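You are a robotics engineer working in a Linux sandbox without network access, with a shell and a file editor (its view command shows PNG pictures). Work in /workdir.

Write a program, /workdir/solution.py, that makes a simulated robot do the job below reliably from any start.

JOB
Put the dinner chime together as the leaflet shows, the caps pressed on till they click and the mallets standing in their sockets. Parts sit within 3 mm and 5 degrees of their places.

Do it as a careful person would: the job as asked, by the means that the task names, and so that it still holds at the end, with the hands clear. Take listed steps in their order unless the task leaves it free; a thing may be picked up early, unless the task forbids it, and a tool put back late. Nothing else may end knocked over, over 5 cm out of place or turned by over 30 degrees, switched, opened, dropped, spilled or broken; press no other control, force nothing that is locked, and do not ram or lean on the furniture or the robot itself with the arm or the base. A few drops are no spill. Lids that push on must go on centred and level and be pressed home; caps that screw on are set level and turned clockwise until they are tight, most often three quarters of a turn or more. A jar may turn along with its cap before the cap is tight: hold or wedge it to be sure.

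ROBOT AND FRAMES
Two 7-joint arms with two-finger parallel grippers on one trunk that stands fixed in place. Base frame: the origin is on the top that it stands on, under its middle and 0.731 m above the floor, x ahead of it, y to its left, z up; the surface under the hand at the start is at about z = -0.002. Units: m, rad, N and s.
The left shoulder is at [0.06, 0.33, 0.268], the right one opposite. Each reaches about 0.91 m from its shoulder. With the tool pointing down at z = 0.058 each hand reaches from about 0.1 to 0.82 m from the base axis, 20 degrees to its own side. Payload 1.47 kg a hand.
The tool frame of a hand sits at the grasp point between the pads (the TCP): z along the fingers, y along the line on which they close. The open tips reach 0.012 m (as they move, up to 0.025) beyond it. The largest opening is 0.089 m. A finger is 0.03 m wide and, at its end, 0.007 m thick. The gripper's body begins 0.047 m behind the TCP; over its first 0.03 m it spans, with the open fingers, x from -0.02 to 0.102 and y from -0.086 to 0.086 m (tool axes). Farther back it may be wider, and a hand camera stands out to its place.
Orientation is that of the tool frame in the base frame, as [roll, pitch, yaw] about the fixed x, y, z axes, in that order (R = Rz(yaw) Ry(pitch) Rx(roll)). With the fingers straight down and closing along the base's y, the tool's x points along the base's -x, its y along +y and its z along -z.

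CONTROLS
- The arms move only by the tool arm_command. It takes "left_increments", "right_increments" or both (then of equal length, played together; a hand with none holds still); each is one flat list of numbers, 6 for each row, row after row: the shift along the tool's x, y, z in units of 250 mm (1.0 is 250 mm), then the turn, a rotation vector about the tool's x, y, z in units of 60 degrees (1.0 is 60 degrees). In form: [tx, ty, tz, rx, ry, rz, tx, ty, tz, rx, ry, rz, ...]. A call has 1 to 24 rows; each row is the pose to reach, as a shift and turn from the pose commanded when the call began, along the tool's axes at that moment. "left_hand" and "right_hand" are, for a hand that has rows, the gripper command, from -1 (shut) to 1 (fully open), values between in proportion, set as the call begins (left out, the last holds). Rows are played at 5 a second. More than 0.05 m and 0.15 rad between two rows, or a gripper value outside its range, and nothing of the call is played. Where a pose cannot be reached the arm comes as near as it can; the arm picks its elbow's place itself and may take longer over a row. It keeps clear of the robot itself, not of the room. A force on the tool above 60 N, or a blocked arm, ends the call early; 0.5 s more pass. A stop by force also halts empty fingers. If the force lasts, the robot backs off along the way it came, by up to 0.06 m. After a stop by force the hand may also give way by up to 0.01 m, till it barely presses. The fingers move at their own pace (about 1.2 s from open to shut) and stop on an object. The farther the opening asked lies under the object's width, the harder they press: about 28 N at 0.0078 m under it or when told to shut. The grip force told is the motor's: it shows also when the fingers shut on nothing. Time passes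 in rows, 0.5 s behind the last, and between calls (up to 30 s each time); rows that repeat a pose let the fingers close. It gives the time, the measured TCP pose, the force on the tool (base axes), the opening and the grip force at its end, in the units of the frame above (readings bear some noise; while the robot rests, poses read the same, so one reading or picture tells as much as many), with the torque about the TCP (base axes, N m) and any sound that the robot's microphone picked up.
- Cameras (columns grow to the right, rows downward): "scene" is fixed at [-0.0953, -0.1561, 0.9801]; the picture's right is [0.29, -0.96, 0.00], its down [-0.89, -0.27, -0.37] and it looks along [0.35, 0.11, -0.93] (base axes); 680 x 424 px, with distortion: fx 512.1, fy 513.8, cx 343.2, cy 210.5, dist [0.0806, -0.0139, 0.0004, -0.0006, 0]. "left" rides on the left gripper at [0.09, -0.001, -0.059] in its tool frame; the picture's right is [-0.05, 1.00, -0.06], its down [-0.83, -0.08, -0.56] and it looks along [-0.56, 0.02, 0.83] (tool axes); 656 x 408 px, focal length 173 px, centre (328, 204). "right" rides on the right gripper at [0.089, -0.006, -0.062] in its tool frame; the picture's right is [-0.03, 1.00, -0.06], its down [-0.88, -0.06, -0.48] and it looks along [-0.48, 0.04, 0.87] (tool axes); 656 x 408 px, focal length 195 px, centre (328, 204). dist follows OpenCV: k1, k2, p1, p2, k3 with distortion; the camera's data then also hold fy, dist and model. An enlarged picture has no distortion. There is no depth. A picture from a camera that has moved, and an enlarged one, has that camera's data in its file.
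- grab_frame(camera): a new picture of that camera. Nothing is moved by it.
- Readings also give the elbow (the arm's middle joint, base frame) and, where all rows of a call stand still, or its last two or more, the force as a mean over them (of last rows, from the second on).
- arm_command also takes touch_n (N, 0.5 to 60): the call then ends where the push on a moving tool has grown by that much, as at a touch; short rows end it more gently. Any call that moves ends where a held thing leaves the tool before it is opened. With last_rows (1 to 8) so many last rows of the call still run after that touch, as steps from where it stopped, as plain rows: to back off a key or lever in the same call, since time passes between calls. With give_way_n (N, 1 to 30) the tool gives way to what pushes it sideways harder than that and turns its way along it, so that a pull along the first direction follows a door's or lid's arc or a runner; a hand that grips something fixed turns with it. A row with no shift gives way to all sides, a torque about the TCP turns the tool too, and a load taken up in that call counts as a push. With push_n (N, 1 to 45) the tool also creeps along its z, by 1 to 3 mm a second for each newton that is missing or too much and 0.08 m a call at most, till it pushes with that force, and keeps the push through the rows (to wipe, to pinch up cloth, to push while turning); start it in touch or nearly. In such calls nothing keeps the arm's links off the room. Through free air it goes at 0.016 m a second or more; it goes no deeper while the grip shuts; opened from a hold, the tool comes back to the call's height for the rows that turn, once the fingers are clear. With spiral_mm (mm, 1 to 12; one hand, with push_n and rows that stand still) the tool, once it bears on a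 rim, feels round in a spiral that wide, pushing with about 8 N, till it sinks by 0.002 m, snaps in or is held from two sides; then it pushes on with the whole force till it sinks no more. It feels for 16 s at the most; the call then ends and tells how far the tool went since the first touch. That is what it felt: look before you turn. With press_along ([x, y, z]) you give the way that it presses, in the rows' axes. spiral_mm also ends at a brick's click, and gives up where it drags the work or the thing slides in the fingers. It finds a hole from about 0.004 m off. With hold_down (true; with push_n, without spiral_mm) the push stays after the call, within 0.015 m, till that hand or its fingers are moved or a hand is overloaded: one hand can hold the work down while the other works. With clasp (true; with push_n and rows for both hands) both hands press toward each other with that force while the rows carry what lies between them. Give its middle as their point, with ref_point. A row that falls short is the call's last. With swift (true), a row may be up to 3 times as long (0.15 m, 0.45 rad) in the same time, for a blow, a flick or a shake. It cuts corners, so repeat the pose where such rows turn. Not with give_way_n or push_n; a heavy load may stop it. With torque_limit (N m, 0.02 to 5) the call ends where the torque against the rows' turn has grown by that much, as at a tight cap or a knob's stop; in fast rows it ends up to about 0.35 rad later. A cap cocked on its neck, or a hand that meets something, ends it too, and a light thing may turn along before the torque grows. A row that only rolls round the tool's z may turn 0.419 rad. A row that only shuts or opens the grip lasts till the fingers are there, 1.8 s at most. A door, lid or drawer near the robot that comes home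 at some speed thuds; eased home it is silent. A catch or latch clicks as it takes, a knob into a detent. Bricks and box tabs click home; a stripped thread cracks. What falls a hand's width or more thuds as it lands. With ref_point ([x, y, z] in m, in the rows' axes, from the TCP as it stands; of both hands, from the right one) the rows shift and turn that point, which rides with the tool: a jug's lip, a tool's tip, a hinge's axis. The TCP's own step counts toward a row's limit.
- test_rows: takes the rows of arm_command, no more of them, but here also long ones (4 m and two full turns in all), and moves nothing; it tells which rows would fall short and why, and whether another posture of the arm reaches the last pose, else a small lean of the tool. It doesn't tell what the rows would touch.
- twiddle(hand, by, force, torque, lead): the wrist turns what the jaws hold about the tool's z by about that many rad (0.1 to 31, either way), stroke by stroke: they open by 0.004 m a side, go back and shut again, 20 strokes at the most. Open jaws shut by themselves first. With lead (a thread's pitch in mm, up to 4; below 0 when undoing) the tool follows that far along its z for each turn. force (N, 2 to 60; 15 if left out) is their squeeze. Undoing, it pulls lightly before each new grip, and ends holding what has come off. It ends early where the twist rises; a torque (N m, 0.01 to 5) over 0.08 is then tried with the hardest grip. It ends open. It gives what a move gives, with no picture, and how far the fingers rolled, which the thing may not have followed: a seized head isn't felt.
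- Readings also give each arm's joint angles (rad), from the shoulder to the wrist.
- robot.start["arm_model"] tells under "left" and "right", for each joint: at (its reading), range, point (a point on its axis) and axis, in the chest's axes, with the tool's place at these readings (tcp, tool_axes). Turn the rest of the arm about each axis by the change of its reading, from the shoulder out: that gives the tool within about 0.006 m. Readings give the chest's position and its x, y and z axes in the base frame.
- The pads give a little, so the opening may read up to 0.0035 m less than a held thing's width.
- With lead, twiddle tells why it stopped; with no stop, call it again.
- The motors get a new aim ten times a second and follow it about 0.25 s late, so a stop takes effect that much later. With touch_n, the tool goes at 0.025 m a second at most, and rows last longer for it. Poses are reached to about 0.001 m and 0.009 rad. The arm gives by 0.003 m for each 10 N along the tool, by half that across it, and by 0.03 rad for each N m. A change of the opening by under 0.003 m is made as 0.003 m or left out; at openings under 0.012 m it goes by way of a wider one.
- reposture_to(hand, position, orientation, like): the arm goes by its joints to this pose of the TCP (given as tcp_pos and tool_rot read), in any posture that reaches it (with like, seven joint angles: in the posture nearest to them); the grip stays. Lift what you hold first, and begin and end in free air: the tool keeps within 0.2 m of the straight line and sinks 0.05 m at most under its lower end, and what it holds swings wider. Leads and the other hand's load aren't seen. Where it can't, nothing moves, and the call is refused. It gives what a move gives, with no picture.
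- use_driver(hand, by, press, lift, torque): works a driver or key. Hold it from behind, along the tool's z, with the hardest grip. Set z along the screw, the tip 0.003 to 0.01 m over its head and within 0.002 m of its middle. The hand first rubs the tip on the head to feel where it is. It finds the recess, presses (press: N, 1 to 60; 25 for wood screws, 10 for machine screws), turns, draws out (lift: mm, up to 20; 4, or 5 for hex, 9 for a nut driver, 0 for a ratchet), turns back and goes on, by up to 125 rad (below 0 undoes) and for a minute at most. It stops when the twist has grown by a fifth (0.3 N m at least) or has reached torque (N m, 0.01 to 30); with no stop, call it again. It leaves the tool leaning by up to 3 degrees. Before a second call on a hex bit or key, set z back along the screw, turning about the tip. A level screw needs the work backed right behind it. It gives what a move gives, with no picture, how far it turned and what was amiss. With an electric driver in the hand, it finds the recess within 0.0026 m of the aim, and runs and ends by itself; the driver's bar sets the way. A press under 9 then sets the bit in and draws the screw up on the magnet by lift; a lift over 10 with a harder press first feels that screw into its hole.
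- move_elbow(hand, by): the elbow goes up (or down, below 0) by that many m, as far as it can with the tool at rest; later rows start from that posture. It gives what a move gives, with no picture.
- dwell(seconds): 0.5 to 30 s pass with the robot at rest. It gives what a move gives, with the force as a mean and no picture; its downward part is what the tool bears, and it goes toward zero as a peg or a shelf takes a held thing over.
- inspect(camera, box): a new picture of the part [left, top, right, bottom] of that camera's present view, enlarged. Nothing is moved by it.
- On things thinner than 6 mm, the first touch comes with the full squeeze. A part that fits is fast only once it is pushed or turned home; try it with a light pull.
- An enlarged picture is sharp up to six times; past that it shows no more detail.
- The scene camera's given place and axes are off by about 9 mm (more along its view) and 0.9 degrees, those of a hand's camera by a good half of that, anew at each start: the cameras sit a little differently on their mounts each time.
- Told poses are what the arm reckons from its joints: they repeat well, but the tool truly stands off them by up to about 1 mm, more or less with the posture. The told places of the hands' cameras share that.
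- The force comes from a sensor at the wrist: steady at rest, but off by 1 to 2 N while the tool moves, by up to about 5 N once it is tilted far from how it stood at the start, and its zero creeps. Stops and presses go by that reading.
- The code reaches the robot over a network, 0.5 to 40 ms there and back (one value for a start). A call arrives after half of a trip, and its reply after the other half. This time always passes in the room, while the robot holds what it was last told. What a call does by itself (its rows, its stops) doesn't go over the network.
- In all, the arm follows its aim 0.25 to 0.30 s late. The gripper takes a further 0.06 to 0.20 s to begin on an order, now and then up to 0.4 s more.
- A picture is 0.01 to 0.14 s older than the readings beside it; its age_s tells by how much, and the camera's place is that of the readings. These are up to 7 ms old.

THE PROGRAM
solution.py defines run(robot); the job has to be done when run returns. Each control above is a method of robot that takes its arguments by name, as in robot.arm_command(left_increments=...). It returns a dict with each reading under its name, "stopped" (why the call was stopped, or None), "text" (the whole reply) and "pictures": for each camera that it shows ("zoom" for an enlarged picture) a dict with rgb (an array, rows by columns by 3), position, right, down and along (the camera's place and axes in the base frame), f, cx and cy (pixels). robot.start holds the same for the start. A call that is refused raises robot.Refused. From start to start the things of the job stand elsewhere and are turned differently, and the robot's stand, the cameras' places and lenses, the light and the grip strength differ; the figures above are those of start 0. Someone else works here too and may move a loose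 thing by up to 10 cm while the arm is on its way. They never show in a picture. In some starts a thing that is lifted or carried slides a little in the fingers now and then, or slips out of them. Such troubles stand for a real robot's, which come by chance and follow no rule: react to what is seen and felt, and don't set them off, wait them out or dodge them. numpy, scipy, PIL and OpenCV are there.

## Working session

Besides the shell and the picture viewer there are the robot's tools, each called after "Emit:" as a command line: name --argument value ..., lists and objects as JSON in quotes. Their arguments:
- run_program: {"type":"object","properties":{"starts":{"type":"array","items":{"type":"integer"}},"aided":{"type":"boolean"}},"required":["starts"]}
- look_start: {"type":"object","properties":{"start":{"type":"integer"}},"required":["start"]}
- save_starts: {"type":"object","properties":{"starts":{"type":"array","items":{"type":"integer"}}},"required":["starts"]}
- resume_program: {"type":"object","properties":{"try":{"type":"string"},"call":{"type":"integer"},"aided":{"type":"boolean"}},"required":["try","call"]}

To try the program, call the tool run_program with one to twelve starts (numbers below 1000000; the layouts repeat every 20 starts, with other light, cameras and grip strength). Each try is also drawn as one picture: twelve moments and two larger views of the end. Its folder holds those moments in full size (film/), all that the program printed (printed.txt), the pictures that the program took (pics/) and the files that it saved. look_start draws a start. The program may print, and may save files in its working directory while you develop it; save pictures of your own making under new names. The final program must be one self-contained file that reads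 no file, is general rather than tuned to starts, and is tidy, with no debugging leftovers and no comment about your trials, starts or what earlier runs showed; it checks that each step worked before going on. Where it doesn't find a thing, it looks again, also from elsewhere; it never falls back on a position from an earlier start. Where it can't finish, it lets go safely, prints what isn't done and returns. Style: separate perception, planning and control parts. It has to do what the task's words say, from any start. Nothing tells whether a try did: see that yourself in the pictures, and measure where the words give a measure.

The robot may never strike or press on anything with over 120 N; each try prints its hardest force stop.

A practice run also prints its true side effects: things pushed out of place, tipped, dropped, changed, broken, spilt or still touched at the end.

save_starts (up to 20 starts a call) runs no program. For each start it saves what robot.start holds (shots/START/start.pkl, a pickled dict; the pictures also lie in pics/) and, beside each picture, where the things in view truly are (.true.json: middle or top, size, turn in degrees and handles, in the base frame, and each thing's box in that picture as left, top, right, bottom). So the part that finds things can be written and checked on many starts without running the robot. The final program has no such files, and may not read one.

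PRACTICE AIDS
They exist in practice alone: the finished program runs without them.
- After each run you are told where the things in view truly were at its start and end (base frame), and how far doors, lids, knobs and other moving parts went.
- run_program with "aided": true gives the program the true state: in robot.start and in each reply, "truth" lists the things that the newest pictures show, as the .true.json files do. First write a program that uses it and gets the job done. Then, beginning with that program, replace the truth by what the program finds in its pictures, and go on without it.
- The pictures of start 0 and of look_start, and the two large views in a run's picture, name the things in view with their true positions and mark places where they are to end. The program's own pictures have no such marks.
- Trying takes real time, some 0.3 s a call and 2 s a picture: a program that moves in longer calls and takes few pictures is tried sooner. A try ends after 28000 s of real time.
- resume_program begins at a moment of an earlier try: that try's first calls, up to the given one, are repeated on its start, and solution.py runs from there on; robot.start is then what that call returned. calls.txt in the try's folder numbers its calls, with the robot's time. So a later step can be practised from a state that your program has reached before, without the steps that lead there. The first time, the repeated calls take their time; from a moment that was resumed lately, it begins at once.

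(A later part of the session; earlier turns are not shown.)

```bash
cd /workdir/dev && cat src/00_head.py && sed -n 1,420p src/10_perception.py
```

```text
"""Puts the dinner chime together: four tone bars, four caps and two mallets.

The file has four parts: the shapes of the kit and the hand, perception (pictures
to poses), planning (poses to tool paths) and control (moves, checks, retries).
Units are m, rad and N; places are in the base frame unless said otherwise.
"""
from contextlib import suppress
from copy import copy
from dataclasses import dataclass, replace
from functools import cache, partial
from itertools import combinations, permutations, product

import cv2
import numpy as np
from scipy.ndimage import gaussian_filter1d
from scipy.sparse.csgraph import connected_components
from scipy.spatial import cKDTree
from scipy.spatial.transform import Rotation

MM = 0.001
DEG = np.pi / 180
EX, EY, UP = np.eye(3)
NO_POINTS = np.zeros((0, 3))


# =============================================================================
# Shapes
# =============================================================================

def unit(v):
    return v / np.maximum(np.linalg.norm(v, axis=-1, keepdims=True), 1e-12)


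def turn(vector):
    """The rotation matrix of a rotation vector."""
    return Rotation.from_rotvec(vector).as_matrix()


def turn_of(matrix):
    """The rotation vector of a rotation matrix."""
    return Rotation.from_matrix(matrix).as_rotvec()


def swing(a, b):
    """The least rotation that takes the unit vector a to b."""
    axis = np.cross(a, b)
    if np.linalg.norm(axis) < 1e-9:
        axis = np.cross(a, EX if abs(a[0]) < 0.9 else EY)
    return turn(unit(axis) * np.arccos(np.clip(a @ b, -1, 1)))


def bearing(v):
    """The angle of a vector about the vertical."""
    return np.arctan2(v[..., 1], v[..., 0])


def wrapped(angle):
    return (angle + np.pi) % (2 * np.pi) - np.pi


def distance(a, b):
    return np.linalg.norm(a - b, axis=-1)


def lattice(low, high, step):
    """Points all over the faces of a block."""
    lines = [np.linspace(a, b, int(np.ceil((b - a) / step)) + 1) for a, b in zip(low, high)]
    points = np.stack(np.meshgrid(*lines), axis=-1).reshape(-1, 3)
    return points[((points == low) | (points == high)).any(1)]


def compass(n):
    """n level unit vectors, evenly spread."""
    angles = np.arange(n) * 2 * np.pi / n
    return np.column_stack([np.cos(angles), np.sin(angles), np.zeros(n)])


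@dataclass(frozen=True, eq=False)
class Pose:
    p: np.ndarray
    R: np.ndarray

    def outer(self, points):
        """Points of this frame, told in the frame that it stands in."""
        return self.p + np.asarray(points) @ self.R.T

    def inner(self, points):
        return (np.asarray(points) - self.p) @ self.R

    def carrying(self, other):
        """A pose or part of this frame, told in the frame that it stands in."""
        return replace(other, p=self.outer(other.p), R=self.R @ other.R)

    def seeing(self, other):
        return replace(other, p=self.inner(other.p), R=self.R.T @ other.R)

    def shifted(self, by):
        return replace(self, p=self.p + by)


@dataclass(frozen=True, eq=False)
class Part(Pose):
    """A part of the kit. Its drawing is stretched by `wide` in x and y, by `tall` in z."""
    kind: str = ''
    wide: float = 1.0
    tall: float = 1.0
    match: float = 0.0

    @property
    def stretch(self):
        return np.array([self.wide, self.wide, self.tall]) * MM

    def at(self, drawing_points):
        """Where points of the part's drawing are."""
        return self.outer(np.asarray(drawing_points) * self.stretch)

    @property
    def mark(self):
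        """The point by which the part is spotted: a bar's spot, a cap's middle, a mallet's head."""
        return self.at((0, 0, HEAD_Z if self.kind == 'mallet' else 0))

    @property
    def girth(self):
        """Its width where the fingers take it."""
        return {'cap': 2 * CAP[0][1], 'mallet': 2 * SHAFT[-1][1]}.get(self.kind, BAR_WIDTH) * self.wide * MM

    @property
    def skin(self):
        return self.at(drawing_skin(self.kind))

    def overturned(self):
        """A bar or cap that fills the same space with its other face up."""
        return replace(self, p=self.at((0, 0, -BAR_THICK * (self.kind != 'cap'))), R=self.R * (1, -1, -1))


# The drawings are in mm. Box: origin in the middle of its top, y toward the tall pins.
BOX_HALF = (118, 85)
BOX_HEIGHT = 44
FELT_TOP, SHORT_PIN_TOP, TALL_PIN_TOP = 6, 15, 25
SOCKETS, SOCKET_DEPTH = ((100, 60, 2), (100, -20, 2)), 32
# Bars, in the leaflet's order: origin in the middle of the spotted face, x along them.
# Their holes fit only the pair of pins that stands at their slot's x.
BAR_LENGTH = {'red': 190, 'yellow': 168, 'green': 150, 'blue': 134}
SLOT_X = {'red': -90, 'yellow': -38, 'green': 14, 'blue': 66}
HOLE_X = {colour: 0.276 * length for colour, length in BAR_LENGTH.items()}
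BAR_WIDTH, BAR_THICK = 30, 8
BAR_HALF = {colour: (length / 2, BAR_WIDTH / 2) for colour, length in BAR_LENGTH.items()}
# Turned parts, as (z, radius). Cap: origin in its middle, open toward -z.
# Mallet: origin at the end of its shaft.
CAP = ((-7.5, 8), (5, 8), (7.5, 6))
SHAFT = ((0, 2.8), (1.5, 4), (136, 4))
HEAD = ((136, 5.8), (140, 11.8), (152, 12), (157, 10.5), (160, 5.7))
HEAD_Z = 148
PIN_END = ((TALL_PIN_TOP - 9, 2.5), (TALL_PIN_TOP - 2, 2.5), (TALL_PIN_TOP, 1.3))
LEAFLET_WIDTH = 440


@dataclass(frozen=True)
class Seat:
    """Where a part's origin ends in the box's drawing, how far above that it first meets the box,
    and within what height of it the part has surely gone in."""
    name: str
    kind: str
    place: tuple
    entry: float
    slack: float

    def part(self, box, spin=0.0):
        return Part(box.at(self.place), box.R @ turn(UP * (np.pi / 2 + spin)), self.kind, box.wide, box.tall)


BAR_SEATS = [Seat(f'the {colour} bar', colour, (x, 0, FELT_TOP + BAR_THICK), TALL_PIN_TOP - FELT_TOP, 4.5)
             for colour, x in SLOT_X.items()]
CAP_SEATS = [Seat(f'the cap of the {colour} bar', 'cap', (x, HOLE_X[colour], 23.6), 9, 3.6)
             for colour, x in SLOT_X.items()]
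MALLET_SEATS = [Seat(f'the {which} mallet', 'mallet', (x, y, z - SOCKET_DEPTH), SOCKET_DEPTH, 10)
                for which, (x, y, z) in zip(('first', 'second'), SOCKETS)]
SEATS = BAR_SEATS + CAP_SEATS + MALLET_SEATS


@cache
def drawing_skin(kind):
    """Points close together all over a part's drawing; of the box, over what faces up."""
    def block(low, high):
        return lattice(low, high, 1.2)

    def turned(profile):
        z, radius = np.transpose([(profile[0][0], 0), *profile, (profile[-1][0], 0)])
        way = np.append(0, np.cumsum(np.hypot(np.diff(z), np.diff(radius))))
        return np.concatenate([compass(48) * np.interp(s, way, radius) + UP * np.interp(s, way, z)
                               for s in np.arange(0, way[-1], 1.2)])

    if kind == 'box':
        x, y = np.add(BOX_HALF, 4)
        pins = [turned(((FELT_TOP, 10), (FELT_TOP, 2.5), (top, 2.5))) + (SLOT_X[colour], sign * HOLE_X[colour], 0)
                for colour, (sign, top) in product(SLOT_X, ((-1, SHORT_PIN_TOP), (1, TALL_PIN_TOP)))]
        return np.concatenate([block((-x, -y, 0), (x, y, 0))] + pins)
    if kind in BAR_LENGTH:
        x, y = BAR_HALF[kind]
        return block((-x, -y, -BAR_THICK), (x, y, 0))
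    return turned(CAP if kind == 'cap' else SHAFT + HEAD)


MAX_OPENING = 0.089
PAD_HALF = 0.015
# Behind the fingers, in the tool frame: the camera, its stalk, the motor and the wrist.
WRIST_BLOCKS = np.array([((0.075, -0.026, -0.095), (0.120, 0.022, -0.050)),
                         ((0.020, -0.015, -0.150), (0.115, 0.015, -0.090)),
                         ((-0.038, -0.053, -0.150), (0.038, 0.053, -0.080)),
                         ((-0.050, -0.050, -0.290), (0.050, 0.050, -0.150))])


def finger_reach(width):
    """How far the finger tips stand beyond the TCP at this opening."""
    return np.sqrt(0.055 ** 2 - (width / 2 - 0.009) ** 2) - 0.030


def hand_blocks(width):
    """The hand as blocks (low corner, high corner) in the tool frame, finger ends first."""
    tip, gap = finger_reach(width), width / 2
    finger = [((-0.015, gap, tip - 0.038), (0.015, gap + 0.007, tip)),
              ((-0.007, gap + 0.005, tip - 0.052), (0.007, gap + 0.014, tip - 0.007)),
              ((-0.015, gap, -0.047), (0.015, gap + 0.018, tip - 0.038)),
              ((-0.015, gap, -0.062), (0.015, gap + 0.046, tip - 0.056))]
    blocks = []
    for low, high in finger:
        blocks += [(low, high), ((low[0], -high[1], low[2]), (high[0], -low[1], high[2]))]
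    return np.array(blocks + [((-0.021, -0.053, -0.080), (0.021, 0.053, -0.047))])


# =============================================================================
# Perception: cameras
# =============================================================================

WORK_AREA = ((0.0, -0.66), (0.66, 0.66))


def camera_pose(picture):
    u, _, vt = np.linalg.svd(np.column_stack([picture[k] for k in ('right', 'down', 'along')]))
    return Pose(np.array(picture['position'], float), u @ vt)


class Camera:
    """A hand's camera: its mount as told, the error of that, and its white balance."""

    def __init__(self, picture, tool):
        self.told_mount = tool.seeing(camera_pose(picture))
        self.f = picture['f']
        self.size = np.array(picture['rgb'].shape[1::-1])
        self.error = np.zeros(6)
        self.white = np.ones(3, np.float32)

    def corrected(self, told):
        return told.carrying(Pose(self.error[:3], turn(self.error[3:])))

    @property
    def mount(self):
        return self.corrected(self.told_mount)

    def window(self, tool, points):
        """The box of the picture that holds these points, for enlarging."""
        q = self.mount.inner(tool.inner(points))
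        uv = np.clip(self.size / 2 + self.f * q[:, :2] / np.maximum(q[:, 2:], 0.01), 0, self.size)
        share = np.clip((np.ptp(uv, axis=0) / self.size).max(), 1 / 6, 1)
        half = share * self.size / 2
        middle = np.clip((uv.min(0) + uv.max(0)) / 2, half, self.size - half)
        return [int(round(x)) for x in np.r_[middle - half, middle + half]]

    def balance(self, view):
        """Takes the commonest tint of the work top for white."""
        colours, seen = view.sample(view.rgb.astype(np.float32), level_grid(*WORK_AREA, 0, 0.005))
        colours = colours[seen] + 1
        colours = colours[(colours.min(1) > np.median(colours.min(1))) & (colours.max(1) < 250)]
        if len(colours) > 100:
            self.white = np.median(colours / colours.mean(1, keepdims=True), axis=0)


def tint(name, colours):
    """How strongly these colours show the named material; higher is more so."""
    r, g, b = np.moveaxis(colours, -1, 0)
    total = r + g + b + 25
    if name == 'dark':
        return -0.2 * np.log(colours.max(-1) + 12) - 0.6 * np.ptp(colours, axis=-1) / total
    if name == 'light':
        return 0.1 * np.log(total)
    if name == 'grey':
        return -np.ptp(colours, axis=-1) / total
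    return {'red': lambda: r - np.maximum(g, b), 'yellow': lambda: np.minimum(r, g) - b,
            'green': lambda: g - np.maximum(r, b), 'blue': lambda: b - np.maximum(r, g),
            'warm': lambda: r - b}[name]() / total


class View:
    """A picture of a hand's camera, with what is needed to measure in it."""

    def __init__(self, picture, camera, tool, width):
        self.rgb, self.camera, self.tool, self.width = picture['rgb'], camera, tool, width
        self.told = camera_pose(picture)
        self.f = picture['f']
        self.centre = np.array([picture['cx'], picture['cy']]) - 0.5
        self.refresh()

    def refresh(self):
        """Takes over the camera's present calibration."""
        self.eye = self.camera.corrected(self.told)
        self.image = cv2.GaussianBlur(self.rgb.astype(np.float32), (0, 0), 0.7) / self.camera.white
        self.open = np.ones(self.rgb.shape[:2], np.uint8)
        for low, high in hand_blocks(self.width):
            self.cover(self.tool.outer(list(product(*zip(low - 0.7 * MM, high + 0.7 * MM)))))

    def cover(self, points):
        """Marks as hidden what lies behind the convex hull of these points."""
        points = points[self.eye.inner(points)[:, 2] > 0.005]
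        if len(points) > 2:
            cv2.fillConvexPoly(self.open, cv2.convexHull(self.project(points).round().astype(np.int32)), 0)

    def without(self, parts):
        """This view, with what lies behind these parts marked as hidden."""
        view = copy(self)
        view.open = self.open.copy()
        for part in parts:
            for piece in np.array_split(part.skin[::5], 4 if part.kind == 'mallet' else 1):
                view.cover(piece + 1 * MM * unit(piece - piece.mean(0)))
        return view

    def project(self, points):
        q = self.eye.inner(points)
        return self.centre + self.f * q[..., :2] / np.maximum(q[..., 2:], 1e-3)

    def pixels_per_metre(self, point):
        return self.f / max(self.eye.inner(point)[2], 0.03)

    def shows_detail(self, point):
        return self.pixels_per_metre(point) > 3 / MM

    def shows(self, points):
        """Which of these points are in plain sight."""
        u, v = self.project(points).round().astype(int).T
        inside = (u >= 0) & (u < self.open.shape[1]) & (v >= 0) & (v < self.open.shape[0])
        inside[inside] = self.open[v[inside], u[inside]] > 0
        return inside

    def read(self, image, uv):
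        """The image's values at a grid of pixels, and whether these are in plain sight."""
        uv = np.clip(uv, -1e4, 1e4).astype(np.float32)
        return (cv2.remap(image, uv, None, cv2.INTER_LINEAR, borderMode=cv2.BORDER_REPLICATE),
                cv2.remap(self.open, uv, None, cv2.INTER_NEAREST) > 0)

    def sample(self, image, points):
        return self.read(image, self.project(points))

    def tint_at(self, name, points):
        """The named tint at a grid of points; NaN where they are hidden."""
        colours, seen = self.sample(self.image, points)
        return np.where(seen, tint(name, colours), np.nan)

    def tinted(self, name, centre, radius, least):
        """Whether most of a level ring shows at least so much of the named tint."""
        return np.mean(self.tint_at(name, centre + radius * compass(12)[None]) > least) > 0.7


def level_grid(low, high, z, step):
    x, y = np.meshgrid(np.arange(low[0], high[0], step), np.arange(low[1], high[1], step))
    return np.stack([x, y, np.full_like(x, z)], axis=-1)


# =============================================================================
# Perception: fitting a part's outline to the edges in pictures
# =============================================================================
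# An outline is a list of strokes: (drawing points, points just ahead of them on
# the stroke, a point inside, the tints of which one is stronger inside, if any is known).

def circle_stroke(centre, radius, tints, n=32):
    rim = compass(n) * radius
    return centre + rim, centre + rim @ turn(0.02 * UP).T, np.array(centre, float), tints


def face_strokes(part, view, centre, half, tints, overhang=0.02):
    """The edges of a level face of a part's drawing behind which its sides are hidden."""
    eye = part.inner(view.eye.p) / part.stretch - centre
    strokes = []
    for axis, sign in product((0, 1), (1, -1)):
        if half[axis] - sign * eye[axis] > overhang * abs(eye[2]):
            along = np.eye(3)[1 - axis]
            span = np.linspace(-0.9, 0.9, max(8, int(half[1 - axis] / 4))) * half[1 - axis]
            points = centre + sign * half[axis] * np.eye(3)[axis] + span[:, None] * along
            strokes.append((points, points + 0.2 * along, np.array(centre, float), tints))
    return strokes


def trimmed(stroke, keep):
    """A list that holds the stroke with only some of its points, or nothing if none is kept."""
    points, ahead, inside, tints = stroke
    return [(points[keep], ahead[keep], inside, tints)] if keep.any() else []


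def turned_points(profile, n=48):
    return np.concatenate([compass(n) * radius + z * UP for z, radius in profile])


def silhouette_stroke(part, view, profile, tints, n):
    """The silhouette of a convex turned shape."""
    points = turned_points(profile)
    uv = view.project(part.at(points))
    hull = cv2.convexHull(uv.astype(np.float32), returnPoints=False).ravel()
    hull = np.append(hull, hull[0])
    way = np.append(0, np.cumsum(np.linalg.norm(np.diff(points[hull], axis=0), axis=1) ** 0.8))
    marks = np.arange(n) / n * way[-1]
    here, ahead = (np.column_stack([np.interp(m, way, c) for c in points[hull].T])
                   for m in (marks, marks + 0.05))
    return here, ahead, points.mean(0), tints


def box_strokes(box, view, covered=(), with_bars=False):
    """The box's strokes while the slots `covered` bear their bars, which have some play there."""
    strokes = [circle_stroke(socket, 10, ['yellow', 'light']) for socket in SOCKETS]
    for colour, x in SLOT_X.items():
        if colour not in covered:
            strokes.append(circle_stroke((x, 0, 0), 10.8, ['grey']))
            continue
        if with_bars:
            spot = (x, 0, FELT_TOP + BAR_THICK)
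            strokes += [circle_stroke(spot, 9, [])] + face_strokes(box, view, spot, BAR_HALF[colour][::-1], [])
        pin = np.array([x, HOLE_X[colour], 0])
        if view.shows_detail(box.at(pin)):
            points, ahead, inside, _ = silhouette_stroke(replace(box, p=box.at(pin)), view, PIN_END, [], 50)
            strokes += trimmed((points + pin, ahead + pin, inside + pin, []), points[:, 2] > PIN_END[0][0] + 0.5)
            strokes.append(circle_stroke(pin + TALL_PIN_TOP * UP, PIN_END[-1][1], [], 16))
    eye = box.inner(view.eye.p) / box.stretch
    for stroke in face_strokes(box, view, (0, 0, 0), BOX_HALF, ['red'], overhang=0.15):
        free = np.ones(len(stroke[0]), bool)
        for colour, z in product(covered, (FELT_TOP, FELT_TOP + BAR_THICK)):
            sighted = stroke[0] + (eye - stroke[0]) * z / eye[2] - SLOT_X[colour] * EX
            free &= (abs(sighted[:, :2]) > np.add(BAR_HALF[colour][::-1], 3.5)).any(1)
        strokes += trimmed(stroke, free)
    return strokes


def mallet_strokes(mallet, view):
    """The silhouettes of head and shaft, but for where the one crosses the other."""
    def beside(stroke, profile):
        hull = cv2.convexHull(view.project(mallet.at(turned_points(profile))).astype(np.float32))
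        return np.array([cv2.pointPolygonTest(hull, uv, True) < -2 for uv in view.project(mallet.at(stroke[0]))])

    head = silhouette_stroke(mallet, view, HEAD, ['red'], 60)
    shaft = silhouette_stroke(mallet, view, SHAFT, ['yellow', 'green'], 140)
    return trimmed(head, beside(head, SHAFT)) + trimmed(shaft, beside(shaft, HEAD))


def outline(part, view):
    """A part's strokes in this view, the one by which it is spotted first."""
    from_above = part.inner(view.eye.p)[2] > 0
    if part.kind == 'box':
        return box_strokes(part, view)
    if part.kind == 'cap':
        z, radius = CAP[-1 if from_above else 0]
        end_face = [circle_stroke((0, 0, z), radius, [], 24)] * int(view.shows_detail(part.p))
        return [silhouette_stroke(part, view, CAP, ['dark', 'grey'], 80)] + end_face
    if part.kind == 'mallet':
        return mallet_strokes(part, view)
    z = 0 if from_above else -BAR_THICK
    return ([circle_stroke((0, 0, 0), 9, [])] * int(from_above)
            + [circle_stroke((sign * HOLE_X[part.kind], 0, z), 3.3, [], 24) for sign in (1, -1)]
            + face_strokes(part, view, (0, 0, z), BAR_HALF[part.kind], []))


def fitting_step(tints, inner, outer):
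    """From 0 to 1, how well a step between these colours suits a stroke with these tints."""
    if not tints:
        return 1
    return np.clip(np.max([tint(name, inner) - tint(name, outer) for name in tints], axis=0) / 0.04, 0, 1)


def aligned(part, views, shifts=((0, 0, 0),), turns=((0, 0, 0),), pivot=None, strokes=None):
    """The part after that one of these shifts, and of these turns about a pivot, which puts
    most of its outline (or of so many of its strokes) on edges. Its `match` tells how much."""
    pivot = part.mark if pivot is None else pivot
    shifts, turns = np.asarray(shifts), turn(turns)
    scores = []
    for view in views:
        score, count = 0, 0
        apart = max(1.2, 0.9 * MM * view.pixels_per_metre(pivot))
        for points, ahead, inside, tints in outline(part, view)[:strokes]:
            here, onward, middle = (view.project((part.at(np.atleast_2d(some)) - pivot) @ turns.transpose(0, 2, 1)
                                                 + pivot + shifts[:, None, None]) for some in (points, ahead, inside))
            uv, normal = (a.reshape(-1, len(points), 2) for a in (here, outward(here, onward, middle)))
            (inner, seen), (outer, _) = (view.read(view.image, uv + k * apart * normal) for k in (-1, 1))
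            contrast = distance(inner, outer) / (np.linalg.norm(inner + outer, axis=-1) / 2 + 20)
            score += (np.tanh(contrast / 0.15) * fitting_step(tints, inner, outer) * seen).sum(1)
            count += len(points)
        scores.append(score / count)
    best = np.sum(scores, axis=0).argmax()
    move = Pose(pivot + shifts[best // len(turns)], turns[best % len(turns)])
    return replace(move.carrying(part.shifted(-pivot)), match=float(np.sort(scores, axis=0)[-2:, best][0]))


def outward(uv, ahead, inside):
    """A stroke's outward normals in the picture."""
    normal = unit(ahead - uv)[..., ::-1] * (1, -1)
    return np.where(np.sum(normal * (uv - inside), axis=-1, keepdims=True) < 0, -normal, normal)


def trace_edges(part, view, strokes, reach):
    """Seeks an edge within `reach` across each point of the strokes.

    Gives, for the points in plain sight, the drawing points, the edges' pixels, the
    outward normals in the picture and whether an edge was found.
    """
    span = max(2.5, reach * view.pixels_per_metre(part.mark))
    offsets = np.arange(-np.ceil(span) - 3, np.ceil(span) + 3.1, 0.5)
    traced = []
    for points, ahead, inside, tints in strokes:
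        uv, onward, middle = (view.project(part.at(some)) for some in (points, ahead, inside))
        along, normal = unit(onward - uv), outward(uv, onward, middle)
        grid = uv[:, None] + normal[:, None] * offsets[:, None]
        colours = np.mean([view.read(view.image, grid + k * along[:, None])[0] for k in (-1, 0, 1)], axis=0)
        seen = view.read(view.image, grid)[1]
        slope = np.linalg.norm(gaussian_filter1d(colours, 1.5, axis=1, order=1), axis=2)
        strength = slope / (np.linalg.norm(colours.mean(1), axis=1)[:, None] + 20)
        merit = strength * np.exp(-0.5 * (offsets / span) ** 2)
        merit *= fitting_step(tints, np.roll(colours, 5, axis=1), np.roll(colours, -5, axis=1))
        merit *= (strength >= np.roll(strength, 1, axis=1)) & (strength > np.roll(strength, -1, axis=1))
        merit *= (abs(offsets) <= span) & np.roll(seen, 4, axis=1) & np.roll(seen, -4, axis=1)
        rows, best = np.arange(len(uv)), np.clip(merit.argmax(1), 1, len(offsets) - 2)
        before, peak, after = (strength[rows, best + k] for k in (-1, 0, 1))
        offset = offsets[best] + 0.25 * (after - before) / np.maximum(2 * peak - before - after, 1e-9)
        found = merit[rows, best] > 0.006
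        plain = seen[:, abs(offsets) <= 2].all(1)
        edge = uv + normal * np.where(found, offset, 0)[:, None]
        traced.append((points[plain], edge[plain], normal[plain], found[plain]))
    return [np.concatenate(column) for column in zip(*traced)]


def fit(part, views, doubt, reaches=(3 * MM, 1.5 * MM, 0.8 * MM), strokes_of=outline, frame=None,
        cameras=(), hints=None, spare=0, play=0.15 * MM):
    """Moves a part till its outline lies on the edges in the views.

    `doubt` tells how far off it may be: three shifts and three turns in `frame` (the base's
    axes at its origin, if none is given), then its two stretches. Each view may be off a
    little by itself. The errors of `cameras` are fitted too. `hints` tell where each view
    shows the part to begin with. The result's `match` is the share of the outline in sight
    that lies on an edge, within twice `play`, in all but the `spare` worst views.
    """
    frame = frame or Pose(part.p, np.eye(3))
    local = frame.seeing(part)
    spread = list(doubt) + ([4 * MM] * 3 + [0.6 * DEG] * 3) * len(cameras)
    n = len(spread)
    for view in views:
        scale = view.pixels_per_metre(part.mark) * MM
        spread += [0.25 * scale, 0.25 * scale, max(0.4, 0.1 * scale)]
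    spread = np.maximum(spread, 1e-7)
    x = np.concatenate([np.zeros(8), *(camera.error for camera in cameras), np.zeros(3 * len(views))])

    def posed(x):
        for camera, error in zip(cameras, x[8:n].reshape(-1, 6)):
            camera.error = error.copy()
        for view in views if cameras else ():
            view.eye = view.camera.corrected(view.told)
        moved = frame.carrying(Pose(x[:3], turn(x[3:6])).carrying(local))
        return replace(moved, wide=part.wide + x[6], tall=part.tall + x[7])

    def misses(x):
        now = posed(x)
        return np.concatenate([np.sum((view.project(now.at(points)) + own[:2] - edge) * normal, axis=1) + own[2]
                               for view, (points, edge, normal, _), own
                               in zip(views, traces, x[n:].reshape(-1, 3))])

    for k, reach in enumerate(reaches):
        guesses = hints if hints and k == 0 else [posed(x)] * len(views)
        traces = [trace_edges(guess, view, strokes_of(guess, view), reach)
                  for guess, view in zip(guesses, views)]
        found = np.concatenate([trace[3] for trace in traces])
        if found.sum() < 12:
            return replace(part, match=0.0)
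        fine = np.concatenate([np.full(len(trace[3]), max(0.6, play * view.pixels_per_metre(part.mark)))
                               for trace, view in zip(traces, views)])
        for _ in range(5):
            miss = misses(x)
            tolerance = np.maximum(fine, 1.5 * np.median(abs(miss[found])))
            weight = found / (1 + (miss / tolerance) ** 2) / fine ** 2
            slopes = np.column_stack([(misses(x + 0.01 * step) - miss) / 0.01 for step in np.diag(spread)])
            normal_matrix = slopes.T @ (slopes * weight[:, None]) + np.eye(len(x))
            x = x - spread * np.linalg.solve(normal_matrix, slopes.T @ (weight * miss) + x / spread)
    hits = np.split(found & (abs(misses(x)) < 2 * fine), np.cumsum([len(trace[3]) for trace in traces[:-1]]))
    hits.sort(key=lambda some: some.sum() / (len(some) + 20))
    return replace(posed(x), match=float(np.mean([some.sum() / max(len(some), 30) for some in hits[spare:]])))


# =============================================================================
# Perception: finding the parts
# =============================================================================

NEAR_SHIFTS = level_grid((-8 * MM, -8 * MM), (8 * MM, 8 * MM), 0, 0.7 * MM).reshape(-1, 3)


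def round_things(view, name, z, inner, outer, least, area=WORK_AREA, gaps=1):
    """Places at height z where a tint is stronger at the radius `inner` than at `outer`,
    all round but for `gaps` of twelve directions; the clearest come first."""
    step = 1.25 * MM
    grid = level_grid(*area, z, step)
    colours, seen = view.sample(view.image, grid)
    level = tint(name, cv2.GaussianBlur(colours, (0, 0), 0.9))

    def ring(image, radius):
        return np.array([np.roll(image, np.round(-d[1::-1] * radius / step).astype(int), (0, 1))
                         for d in compass(12)])

    contrast = np.where(ring(seen, outer), ring(level, inner) - ring(level, outer), -1).astype(np.float32)
    worst = np.partition(contrast, gaps, axis=0)[gaps]
    score = cv2.GaussianBlur(np.maximum(worst, 0) * seen, (0, 0), 1.2)
    rows, columns = np.nonzero((score == cv2.dilate(score, np.ones((11, 11)))) & (score > least))
    order = np.argsort(-score[rows, columns])[:14]
    return grid[rows[order], columns[order]]


def find_box(view, like=None, covered=()):
    """The chime box, known by its two brass sockets and its row of sound holes or bars."""
    z = like.p[2] if like else BOX_HEIGHT * MM - 0.004
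    rings = round_things(view, 'yellow', z + 2 * MM, 7.5 * MM, 14 * MM, 0.02, gaps=2)
    span = np.subtract(*SOCKETS)
    wood = np.array([[(x, y, 0) for x in (-64, -12, 40, 104) for y in (-74, -48, 20)]])
    best = None
    for a, b in permutations(rings, 2):
        wide = np.linalg.norm(a - b) / (np.linalg.norm(span) * MM)
        if not 0.8 < wide < 1.3:
            continue
        box = Part(np.zeros(3), turn(UP * (bearing(a - b) - np.pi / 2)), 'box', wide, like.tall if like else 1.0)
        box = box.shifted(a - box.at(SOCKETS[0]))
        if np.mean(view.tint_at('red', box.at(wood)) > 0.03) < 0.5:
            continue
        doubt = (0.01, 0.01, 1 * MM, 0, 0, 0.1, 0.002 if like else 0.1, 0)
        box = fit(replace(box, wide=(like or box).wide), [view], doubt, (5 * MM, 3 * MM, 1.5 * MM),
                  partial(box_strokes, covered=covered, with_bars=True), hints=[box])
        if box.match > (best.match if best else 0.5):
            best = box
    return best


def tracked(box, covered, views, close_views=()):
    """The box where these views show it; None if they tell that it isn't about where it was."""
    all_strokes = partial(box_strokes, covered=covered, with_bars=True)
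    if sum(view.shows(box.at(stroke[0])).sum() for view in views for stroke in all_strokes(box, view)) < 40:
        return box
    rough = fit(box, views, (2 * MM, 2 * MM, 0, 0, 0, 1 * DEG, 0, 0), (3 * MM, 2 * MM, 1.2 * MM),
                all_strokes, spare=len(views) // 2, play=0.4 * MM)
    if rough.match < 0.6:
        return None
    views = [*views, *close_views]
    fine = fit(rough, views, (0.6 * MM, 0.6 * MM, 0, 0, 0, 0.2 * DEG, 0, 0), (1 * MM, 0.7 * MM, 0.5 * MM),
               partial(box_strokes, covered=covered), spare=len(views) // 2)
```

```bash
cd /workdir/dev && sed -n 420,620p src/10_perception.py && cat src/20_obstacles.py
```

```text
               partial(box_strokes, covered=covered), spare=len(views) // 2)
    return fine if fine.match > 0.6 else rough


def calibrated(cameras, views):
    """Fits these cameras' errors to views of the empty box, and gives the box; None if the views disagree."""
    hints = {view: box for view in views if (box := find_box(view))}
    if any(sum(view.camera is camera for view in hints) < 3 for camera in cameras):
        return None
    doubt = (0.02, 0.02, 0.02, 0, 0, 0.1, 0.1, 0)
    box = max(hints.values(), key=lambda box: box.match)
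    box = fit(box, list(hints), doubt, (2 * MM, 2 * MM), cameras=cameras, hints=list(hints.values()))
    for view in views:
        view.refresh()
    box = fit(box, views, doubt, (4 * MM, 2 * MM, 1 * MM, 1 * MM), cameras=cameras)
    return box if box.match > 0.8 else None


def deepened(part, pivot, view, views, kit):
    """A part that one view shows, moved along the line of sight to where the others show it too."""
    ray = (pivot - view.eye.p) / (pivot - view.eye.p)[2]
    rises = kit.p[2] + np.arange(-BOX_HEIGHT + 4, 50) * MM * kit.tall - pivot[2]
    return aligned(part, views, rises[:, None] * ray, pivot=pivot, strokes=1)


def bar_at(colour, place, by_hole, view, views, kit):
    """The bar whose spot, or one of whose holes, a view seems to show at this place."""
    if not (view.tinted('grey', place, (7 if by_hole else 12) * MM, -0.09)
            and (by_hole or view.tinted(colour, place, 4 * MM, 0.02))):
        return None
    bar = Part(place, np.eye(3), colour, kit.wide, kit.tall)
    bar, anchor = (bar.overturned(), (HOLE_X[colour], 0, -BAR_THICK)) if by_hole else (bar, (0, 0, 0))
    bar = deepened(bar.shifted(place - bar.at(anchor)), place, view, views, kit)
    if bar.match < 0.4:
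        return None
    angles = list(product(np.arange(0, 360 if by_hole else 180, 1.5), np.arange(-30, 31, 6)))
    bar = aligned(bar, views, turns=Rotation.from_euler('ZY', angles, True).as_rotvec(), pivot=bar.at(anchor))
    bar = aligned(bar, views, turns=np.arange(-36, 37, 6)[:, None] * DEG * bar.R[:, 0], pivot=bar.at(anchor))
    bar = measured(bar, views)
    if by_hole and any(other.tinted(colour, bar.overturned().p, 4 * MM, 0.05) for other in views):
        return bar.overturned()
    return bar


def mallet_at(place, view, views, kit):
    """The mallet whose red head a view seems to show at this place, on a pale wooden shaft."""
    ways = compass(360)
    shafts = place + ways[:, None] * np.linspace(20, HEAD_Z - 20, 40)[:, None] * MM * kit.tall
    aside = np.cross(UP, ways)[:, None] * 8 * MM
    ridge = view.tint_at('yellow', shafts) - np.maximum(view.tint_at('yellow', shafts + aside),
                                                        view.tint_at('yellow', shafts - aside))
    score = gaussian_filter1d(np.clip(np.nan_to_num(ridge) / 0.06, 0, 1).mean(1), 1, mode='wrap')
    if score.max() < 0.3 or not view.tinted('red', place, 7 * MM, 0.08):
        return None
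    mallet = Part(place, swing(UP, -ways[score.argmax()]), 'mallet', kit.wide, kit.tall)
    mallet = aligned(mallet.shifted(place - mallet.mark), [view], NEAR_SHIFTS / 2, strokes=1)
    mallet = deepened(mallet, mallet.mark, view, views, kit)
    if mallet.match < 0.4:
        return None
    sight = unit(mallet.mark - view.eye.p)
    axes = np.array([sight, unit(np.cross(sight, mallet.R[:, 2]))])
    mallet = aligned(mallet, views, turns=list(product(np.arange(-2, 2.1, 0.5), range(-36, 37))) @ axes * DEG)
    mallet = measured(with_shaft_end(mallet, views), views)
    return mallet if sum(other.tinted('red', mallet.mark, 8 * MM, 0.08) for other in views) > 1 else None


def with_shaft_end(mallet, views):
    """The mallet, stretched from its head to where the wood of its shaft ends."""
    lengths = np.arange(0.12, 0.18, 0.5 * MM)
    wood = np.array([view.tint_at('yellow', (mallet.mark - lengths[:, None] * mallet.R[:, 2])[None])[0]
                     for view in views])
    fall = -np.nan_to_num(gaussian_filter1d(wood, 2.5, order=1)).sum(0)
    if fall.max() < 0.012:
        return mallet
    length = lengths[fall.argmax()]
    return replace(mallet, p=mallet.mark - length * mallet.R[:, 2], tall=length / (HEAD_Z * MM))


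def cap_at(place, view, views, kit):
    """The black cap that a view seems to show at this place. Only close views tell which way up it is."""
    cap = aligned(Part(place, np.eye(3), 'cap', kit.wide, kit.tall), [view], NEAR_SHIFTS, strokes=1)
    if cap.match < 0.4 or not view.tinted('grey', cap.p, 4 * MM, -0.08):
        return None
    cap = measured(deepened(cap, cap.p, view, views, kit), views)
    x, y, z = kit.inner(cap.p) / kit.stretch
    if cap.match < 0.25 or z < 4 - BOX_HEIGHT * (abs(x) > BOX_HALF[0] or abs(y) > BOX_HALF[1]):
        return None
    if not view.shows_detail(cap.p):
        return cap
    guesses = [cap.overturned().shifted(-2 * MM * UP)]
    if cap.match < 0.9:
        guesses += [replace(cap, R=swing(UP, way)) for way in compass(12)]
    return max([cap] + [measured(guess, views) for guess in guesses], key=lambda c: c.match + 0.02 * (c is cap))


def measured(part, views):
    """The whole pose of a loose part that is roughly known. Two views have to show it."""
    turns_and_stretches = {'mallet': (0.1, 0.1, 0, 0, 0.03), 'cap': (0.1, 0.1, 0, 0.005, 0.01)}
    doubt = (5 * MM,) * 3 + turns_and_stretches.get(part.kind, (0.1, 0.1, 0.1, 0.002, 0))
    if part.kind == 'cap' and not views[0].shows_detail(part.p):
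        doubt = doubt[:3] + (0,) * 5
    return fit(part, views, doubt, (2.5 * MM, 1.5 * MM, 0.8 * MM), frame=Pose(part.mark, part.R),
               spare=len(views) - 2)


def find_parts(kind, views, kit, z, area, by_holes=False):
    """The parts of a kind that lie in an area, about at the height z; the clearest come first."""
    parts = []
    for view in views:
        if kind == 'mallet':
            places = round_things(view, 'red', z, 6 * MM, 18 * MM * kit.wide, 0.03, area, gaps=3)
        elif kind == 'cap':
            places = round_things(view, 'dark', z, 4 * MM, 14 * MM * kit.wide, 0.035, area, gaps=3)
        elif by_holes:
            places = round_things(view, 'dark', z, 1 * MM, 6.5 * MM * kit.wide, 0.03, area, gaps=0)
        else:
            places = round_things(view, kind, z, 5 * MM, 12.5 * MM * kit.wide, 0.025, area)
        for place in places:
            sight = unit(place - view.eye.p)
            if any(np.linalg.norm(np.cross(sight, known.mark - place)) < 0.01 for known in parts):
                continue
            if kind in BAR_LENGTH:
                part = bar_at(kind, place, by_holes, view, views, kit)
            else:
                part = (cap_at if kind == 'cap' else mallet_at)(place, view, views, kit)
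            if part and part.match > 0.78:
                parts.append(part)
            if parts and kind in BAR_LENGTH:
                return parts
    parts.sort(key=lambda part: -part.match)
    return [part for k, part in enumerate(parts) if not any(overlap(part, clearer) for clearer in parts[:k])]


def overlap(a, b):
    """Whether two parts would fill much the same space."""
    return (distance(a.mark, b.mark) < 0.012
            or np.isfinite(cKDTree(a.skin).query(b.skin[::20], distance_upper_bound=2 * MM)[0]).mean() > 0.3)


def still_there(part, view, others):
    """Whether a view agrees with a part's pose, as far as the other parts leave it in sight."""
    view = view.without([other for other in others if other.skin[:, 2].min() > part.mark[2]])
    if sum(view.shows(part.at(stroke[0])).sum() for stroke in outline(part, view)) < 30:
        return True
    seen = fit(part, [view], (2 * MM, 2 * MM, 0, 0, 0, 2 * DEG, 0, 0))
    return seen.match > 0.55 and distance(seen.mark, part.mark) < 2.5 * MM


def held_part(part, view, pinch):
    """A part in the fingers. It may have slid down between the pads, or turned about the point `pinch`."""
    across = view.tool.R[:, 1]
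    level = unit(np.cross(UP, across))
    frame = Pose(pinch, np.column_stack([level, across, np.cross(level, across)]))
    # A part's width in the picture says little about its distance, and a cap even gives in the grip.
    slide, swivel, doubt = {
        'cap': (0, 0, (0.4 * MM, 0.4 * MM, 1.2 * MM, 0.4 * DEG, 0.4 * DEG, 0.4 * DEG, 0.05, 0.05)),
        'mallet': (6, 0, (0.8 * MM, 0.3 * MM, 1.2 * MM, 0.3 * DEG, 1 * DEG, 0.3 * DEG, 0.05, 0)),
    }.get(part.kind, (18, 20, (1.2 * MM, 0.4 * MM, 1.2 * MM, 0.4 * DEG, 2 * DEG, 0.4 * DEG, 0, 0)))

    def refined(guess):
        seen = fit(guess, [view], doubt, (2 * MM, 1.2 * MM, 0.8 * MM), frame=frame)
        return replace(seen, wide=part.wide, tall=part.tall)

    unmoved = refined(part)
    if unmoved.match > 0.85:
        return unmoved
    shifts = list(product(np.arange(-slide, slide + 1, 1.5), [0], np.arange(-8, 13))) @ frame.R.T * MM
    moved = refined(aligned(part, [view], shifts, np.arange(-swivel, swivel + 1, 2)[:, None] * DEG * across, pinch))
    return moved if moved.match > unmoved.match + 0.08 else unmoved


def sits(part, views):
    """Whether the views show a part in this pose on the box."""
    def above_socket(mallet, view):
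        return [rest for stroke in outline(mallet, view) for rest in trimmed(stroke, stroke[0][:, 2] > SOCKET_DEPTH)]

    if part.kind == 'mallet':
        seen = fit(part, views, (0, 0, 3 * MM, 2 * DEG, 2 * DEG, 0, 0, 0), (6 * MM, 3 * MM, 1 * MM),
                   above_socket, spare=1)
    else:
        seen = fit(part, views, (2 * MM, 2 * MM, 2 * MM, 1 * DEG, 1 * DEG, 1 * DEG, 0, 0), spare=1)
    return seen.match > 0.5 and distance(seen.p, part.p) < 3 * MM and seen.R[2, 2] > np.cos(5 * DEG)


# =============================================================================
# Perception: what else stands about
# =============================================================================

def standing_things(views, table):
    """Points on the edges of whatever stands on the work top, where the views agree on them."""
    step = 4 * MM
    heights = table + np.arange(0, 0.34, 6 * MM)
    area = ((0.1, -0.75), (0.8, 0.7))
    shades = [cv2.GaussianBlur(np.log(view.image.mean(2) + 15), (0, 0), view.f / 300) for view in views]

    def mean(image):
        return cv2.blur(image, (7, 7))

    agreement = []
    for z in heights:
        grid = level_grid(*area, z, step)
        total, squares, count = 0, 0, 0
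        for view, shade in zip(views, shades):
            flat, seen = view.sample(shade, grid)
            drop = view.eye.p[2] - z
            seen &= np.linalg.norm(grid[..., :2] - view.eye.p[:2], axis=-1) < 3.5 * drop
            seen = cv2.erode(seen.astype(np.uint8), np.ones((7, 7)))
            slope = np.dstack([cv2.Sobel(flat, cv2.CV_32F, *d) for d in ((1, 0), (0, 1))]) / 8
            slope *= (seen / np.sqrt(mean((slope ** 2).sum(2)) + 0.012 ** 2))[..., None]
            total, squares, count = total + slope, squares + (slope ** 2).sum(2), count + seen.astype(np.float32)
        shared = ((total ** 2).sum(2) - squares) / np.maximum(count * (count - 1), 12)
        agreement.append(np.where(shared > 0.3, mean(shared), 0))
    agreement = np.array(agreement)
    layer, row, column = np.nonzero(agreement > 0.3)
    points = np.column_stack([grid[row, column, :2], heights[layer]])
    merit = agreement[layer, row, column]
    votes, chances = np.zeros((2, len(points)))
    for view in views:
        seen = view.shows(points)
        u, v = view.project(points[seen]).round().astype(int).T
        best = np.zeros(view.open.shape, np.float32)
        np.maximum.at(best, (v, u), merit[seen])
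        chances += seen
        votes[seen] += merit[seen] > 0.9 * cv2.dilate(best, np.ones((5, 5)))[v, u]
    points = points[(votes >= 0.6 * chances) & (points[:, 2] > table + 0.03)]
    return points[cKDTree(points).query_ball_point(points, 0.02, return_length=True) >= 8]


def leaflet_sheet(points, table, width):
    """Points wherever the leaflet may be: on the leaning plane that holds most of the given points."""
    normals = np.array([turn(UP * heading) @ turn(EY * lean) @ -EX for heading, lean
                        in product(np.arange(-30, 31, 2) * DEG, np.arange(16, 48, 2) * DEG)])
    tallies = np.array([gaussian_filter1d(np.histogram(points @ normal, 300, (-0.9, 0))[0] * 1.0, 1)
                        for normal in normals])
    best, shelf = np.unravel_index(tallies.argmax(), tallies.shape)
    normal, offset = normals[best], -0.9 + (shelf + 0.5) * 3 * MM
    across = unit(np.cross(UP, normal))
    upward = np.cross(normal, across)
    spots = np.sort(points[abs(points @ normal - offset) < 6 * MM] @ across)
    if len(spots) < 100:
        return NO_POINTS
    ends = np.arange(spots[0] - width, spots[-1], 5 * MM)
    held = np.searchsorted(spots, ends + width) - np.searchsorted(spots, ends)
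    ends = ends[held > 0.97 * held.max()]
    foot = normal * offset + upward * (table - offset * normal[2]) / upward[2]
    sheet = level_grid((ends[0], 0), (ends[-1] + width, 0.86 * width), 0, 3 * MM).reshape(-1, 3)
    return Pose(foot, np.column_stack([across, upward, normal])).outer(sheet)


def clutter(views, table, box):
    """Points on the leaflet and on the other big things that stand round the work."""
    points = standing_things(views, table)
    points = points[(abs(box.inner(points) / box.stretch)[:, :2] > np.add(BOX_HALF, 25)).any(1)]
    low = points[(points[:, 2] > table + 0.045) & (points[:, 2] < table + 0.15)]
    if len(low):
        tree = cKDTree(low)
        group = connected_components(tree.sparse_distance_matrix(tree, 0.012), directed=False)[1]
        low = low[np.bincount(group)[group] >= 120]
    return np.concatenate([leaflet_sheet(points, table, LEAFLET_WIDTH * MM * box.wide), low])


def tray_woodwork(views, area, box, parts):
    """Points on the pale wooden rims and rails of the trays, and on the taller rests beside mallets."""
    def near(points, part, margin):
        return np.isfinite(cKDTree(part.skin[:, :2]).query(points[:, :2], distance_upper_bound=margin)[0])

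    def layer(height):
        grid = level_grid(*area, box.at((0, 0, height - BOX_HEIGHT))[2], 1.4 * MM)
        warmth = np.array([view.without([box]).tint_at('warm', grid) for view in views])
        return grid[((warmth > 0.08).sum(0) >= 2) & ~(warmth < 0.065).any(0)]

    rests = layer(20)
    wood = np.concatenate([layer(12.5)] + [rests[near(rests, part, 0.04)] for part in parts if part.kind == 'mallet'])
    for part in (box, *parts):
        wood = wood[~near(wood, part, {'box': 0.015, 'mallet': 4 * MM}.get(part.kind, 1 * MM))]
    return wood
```

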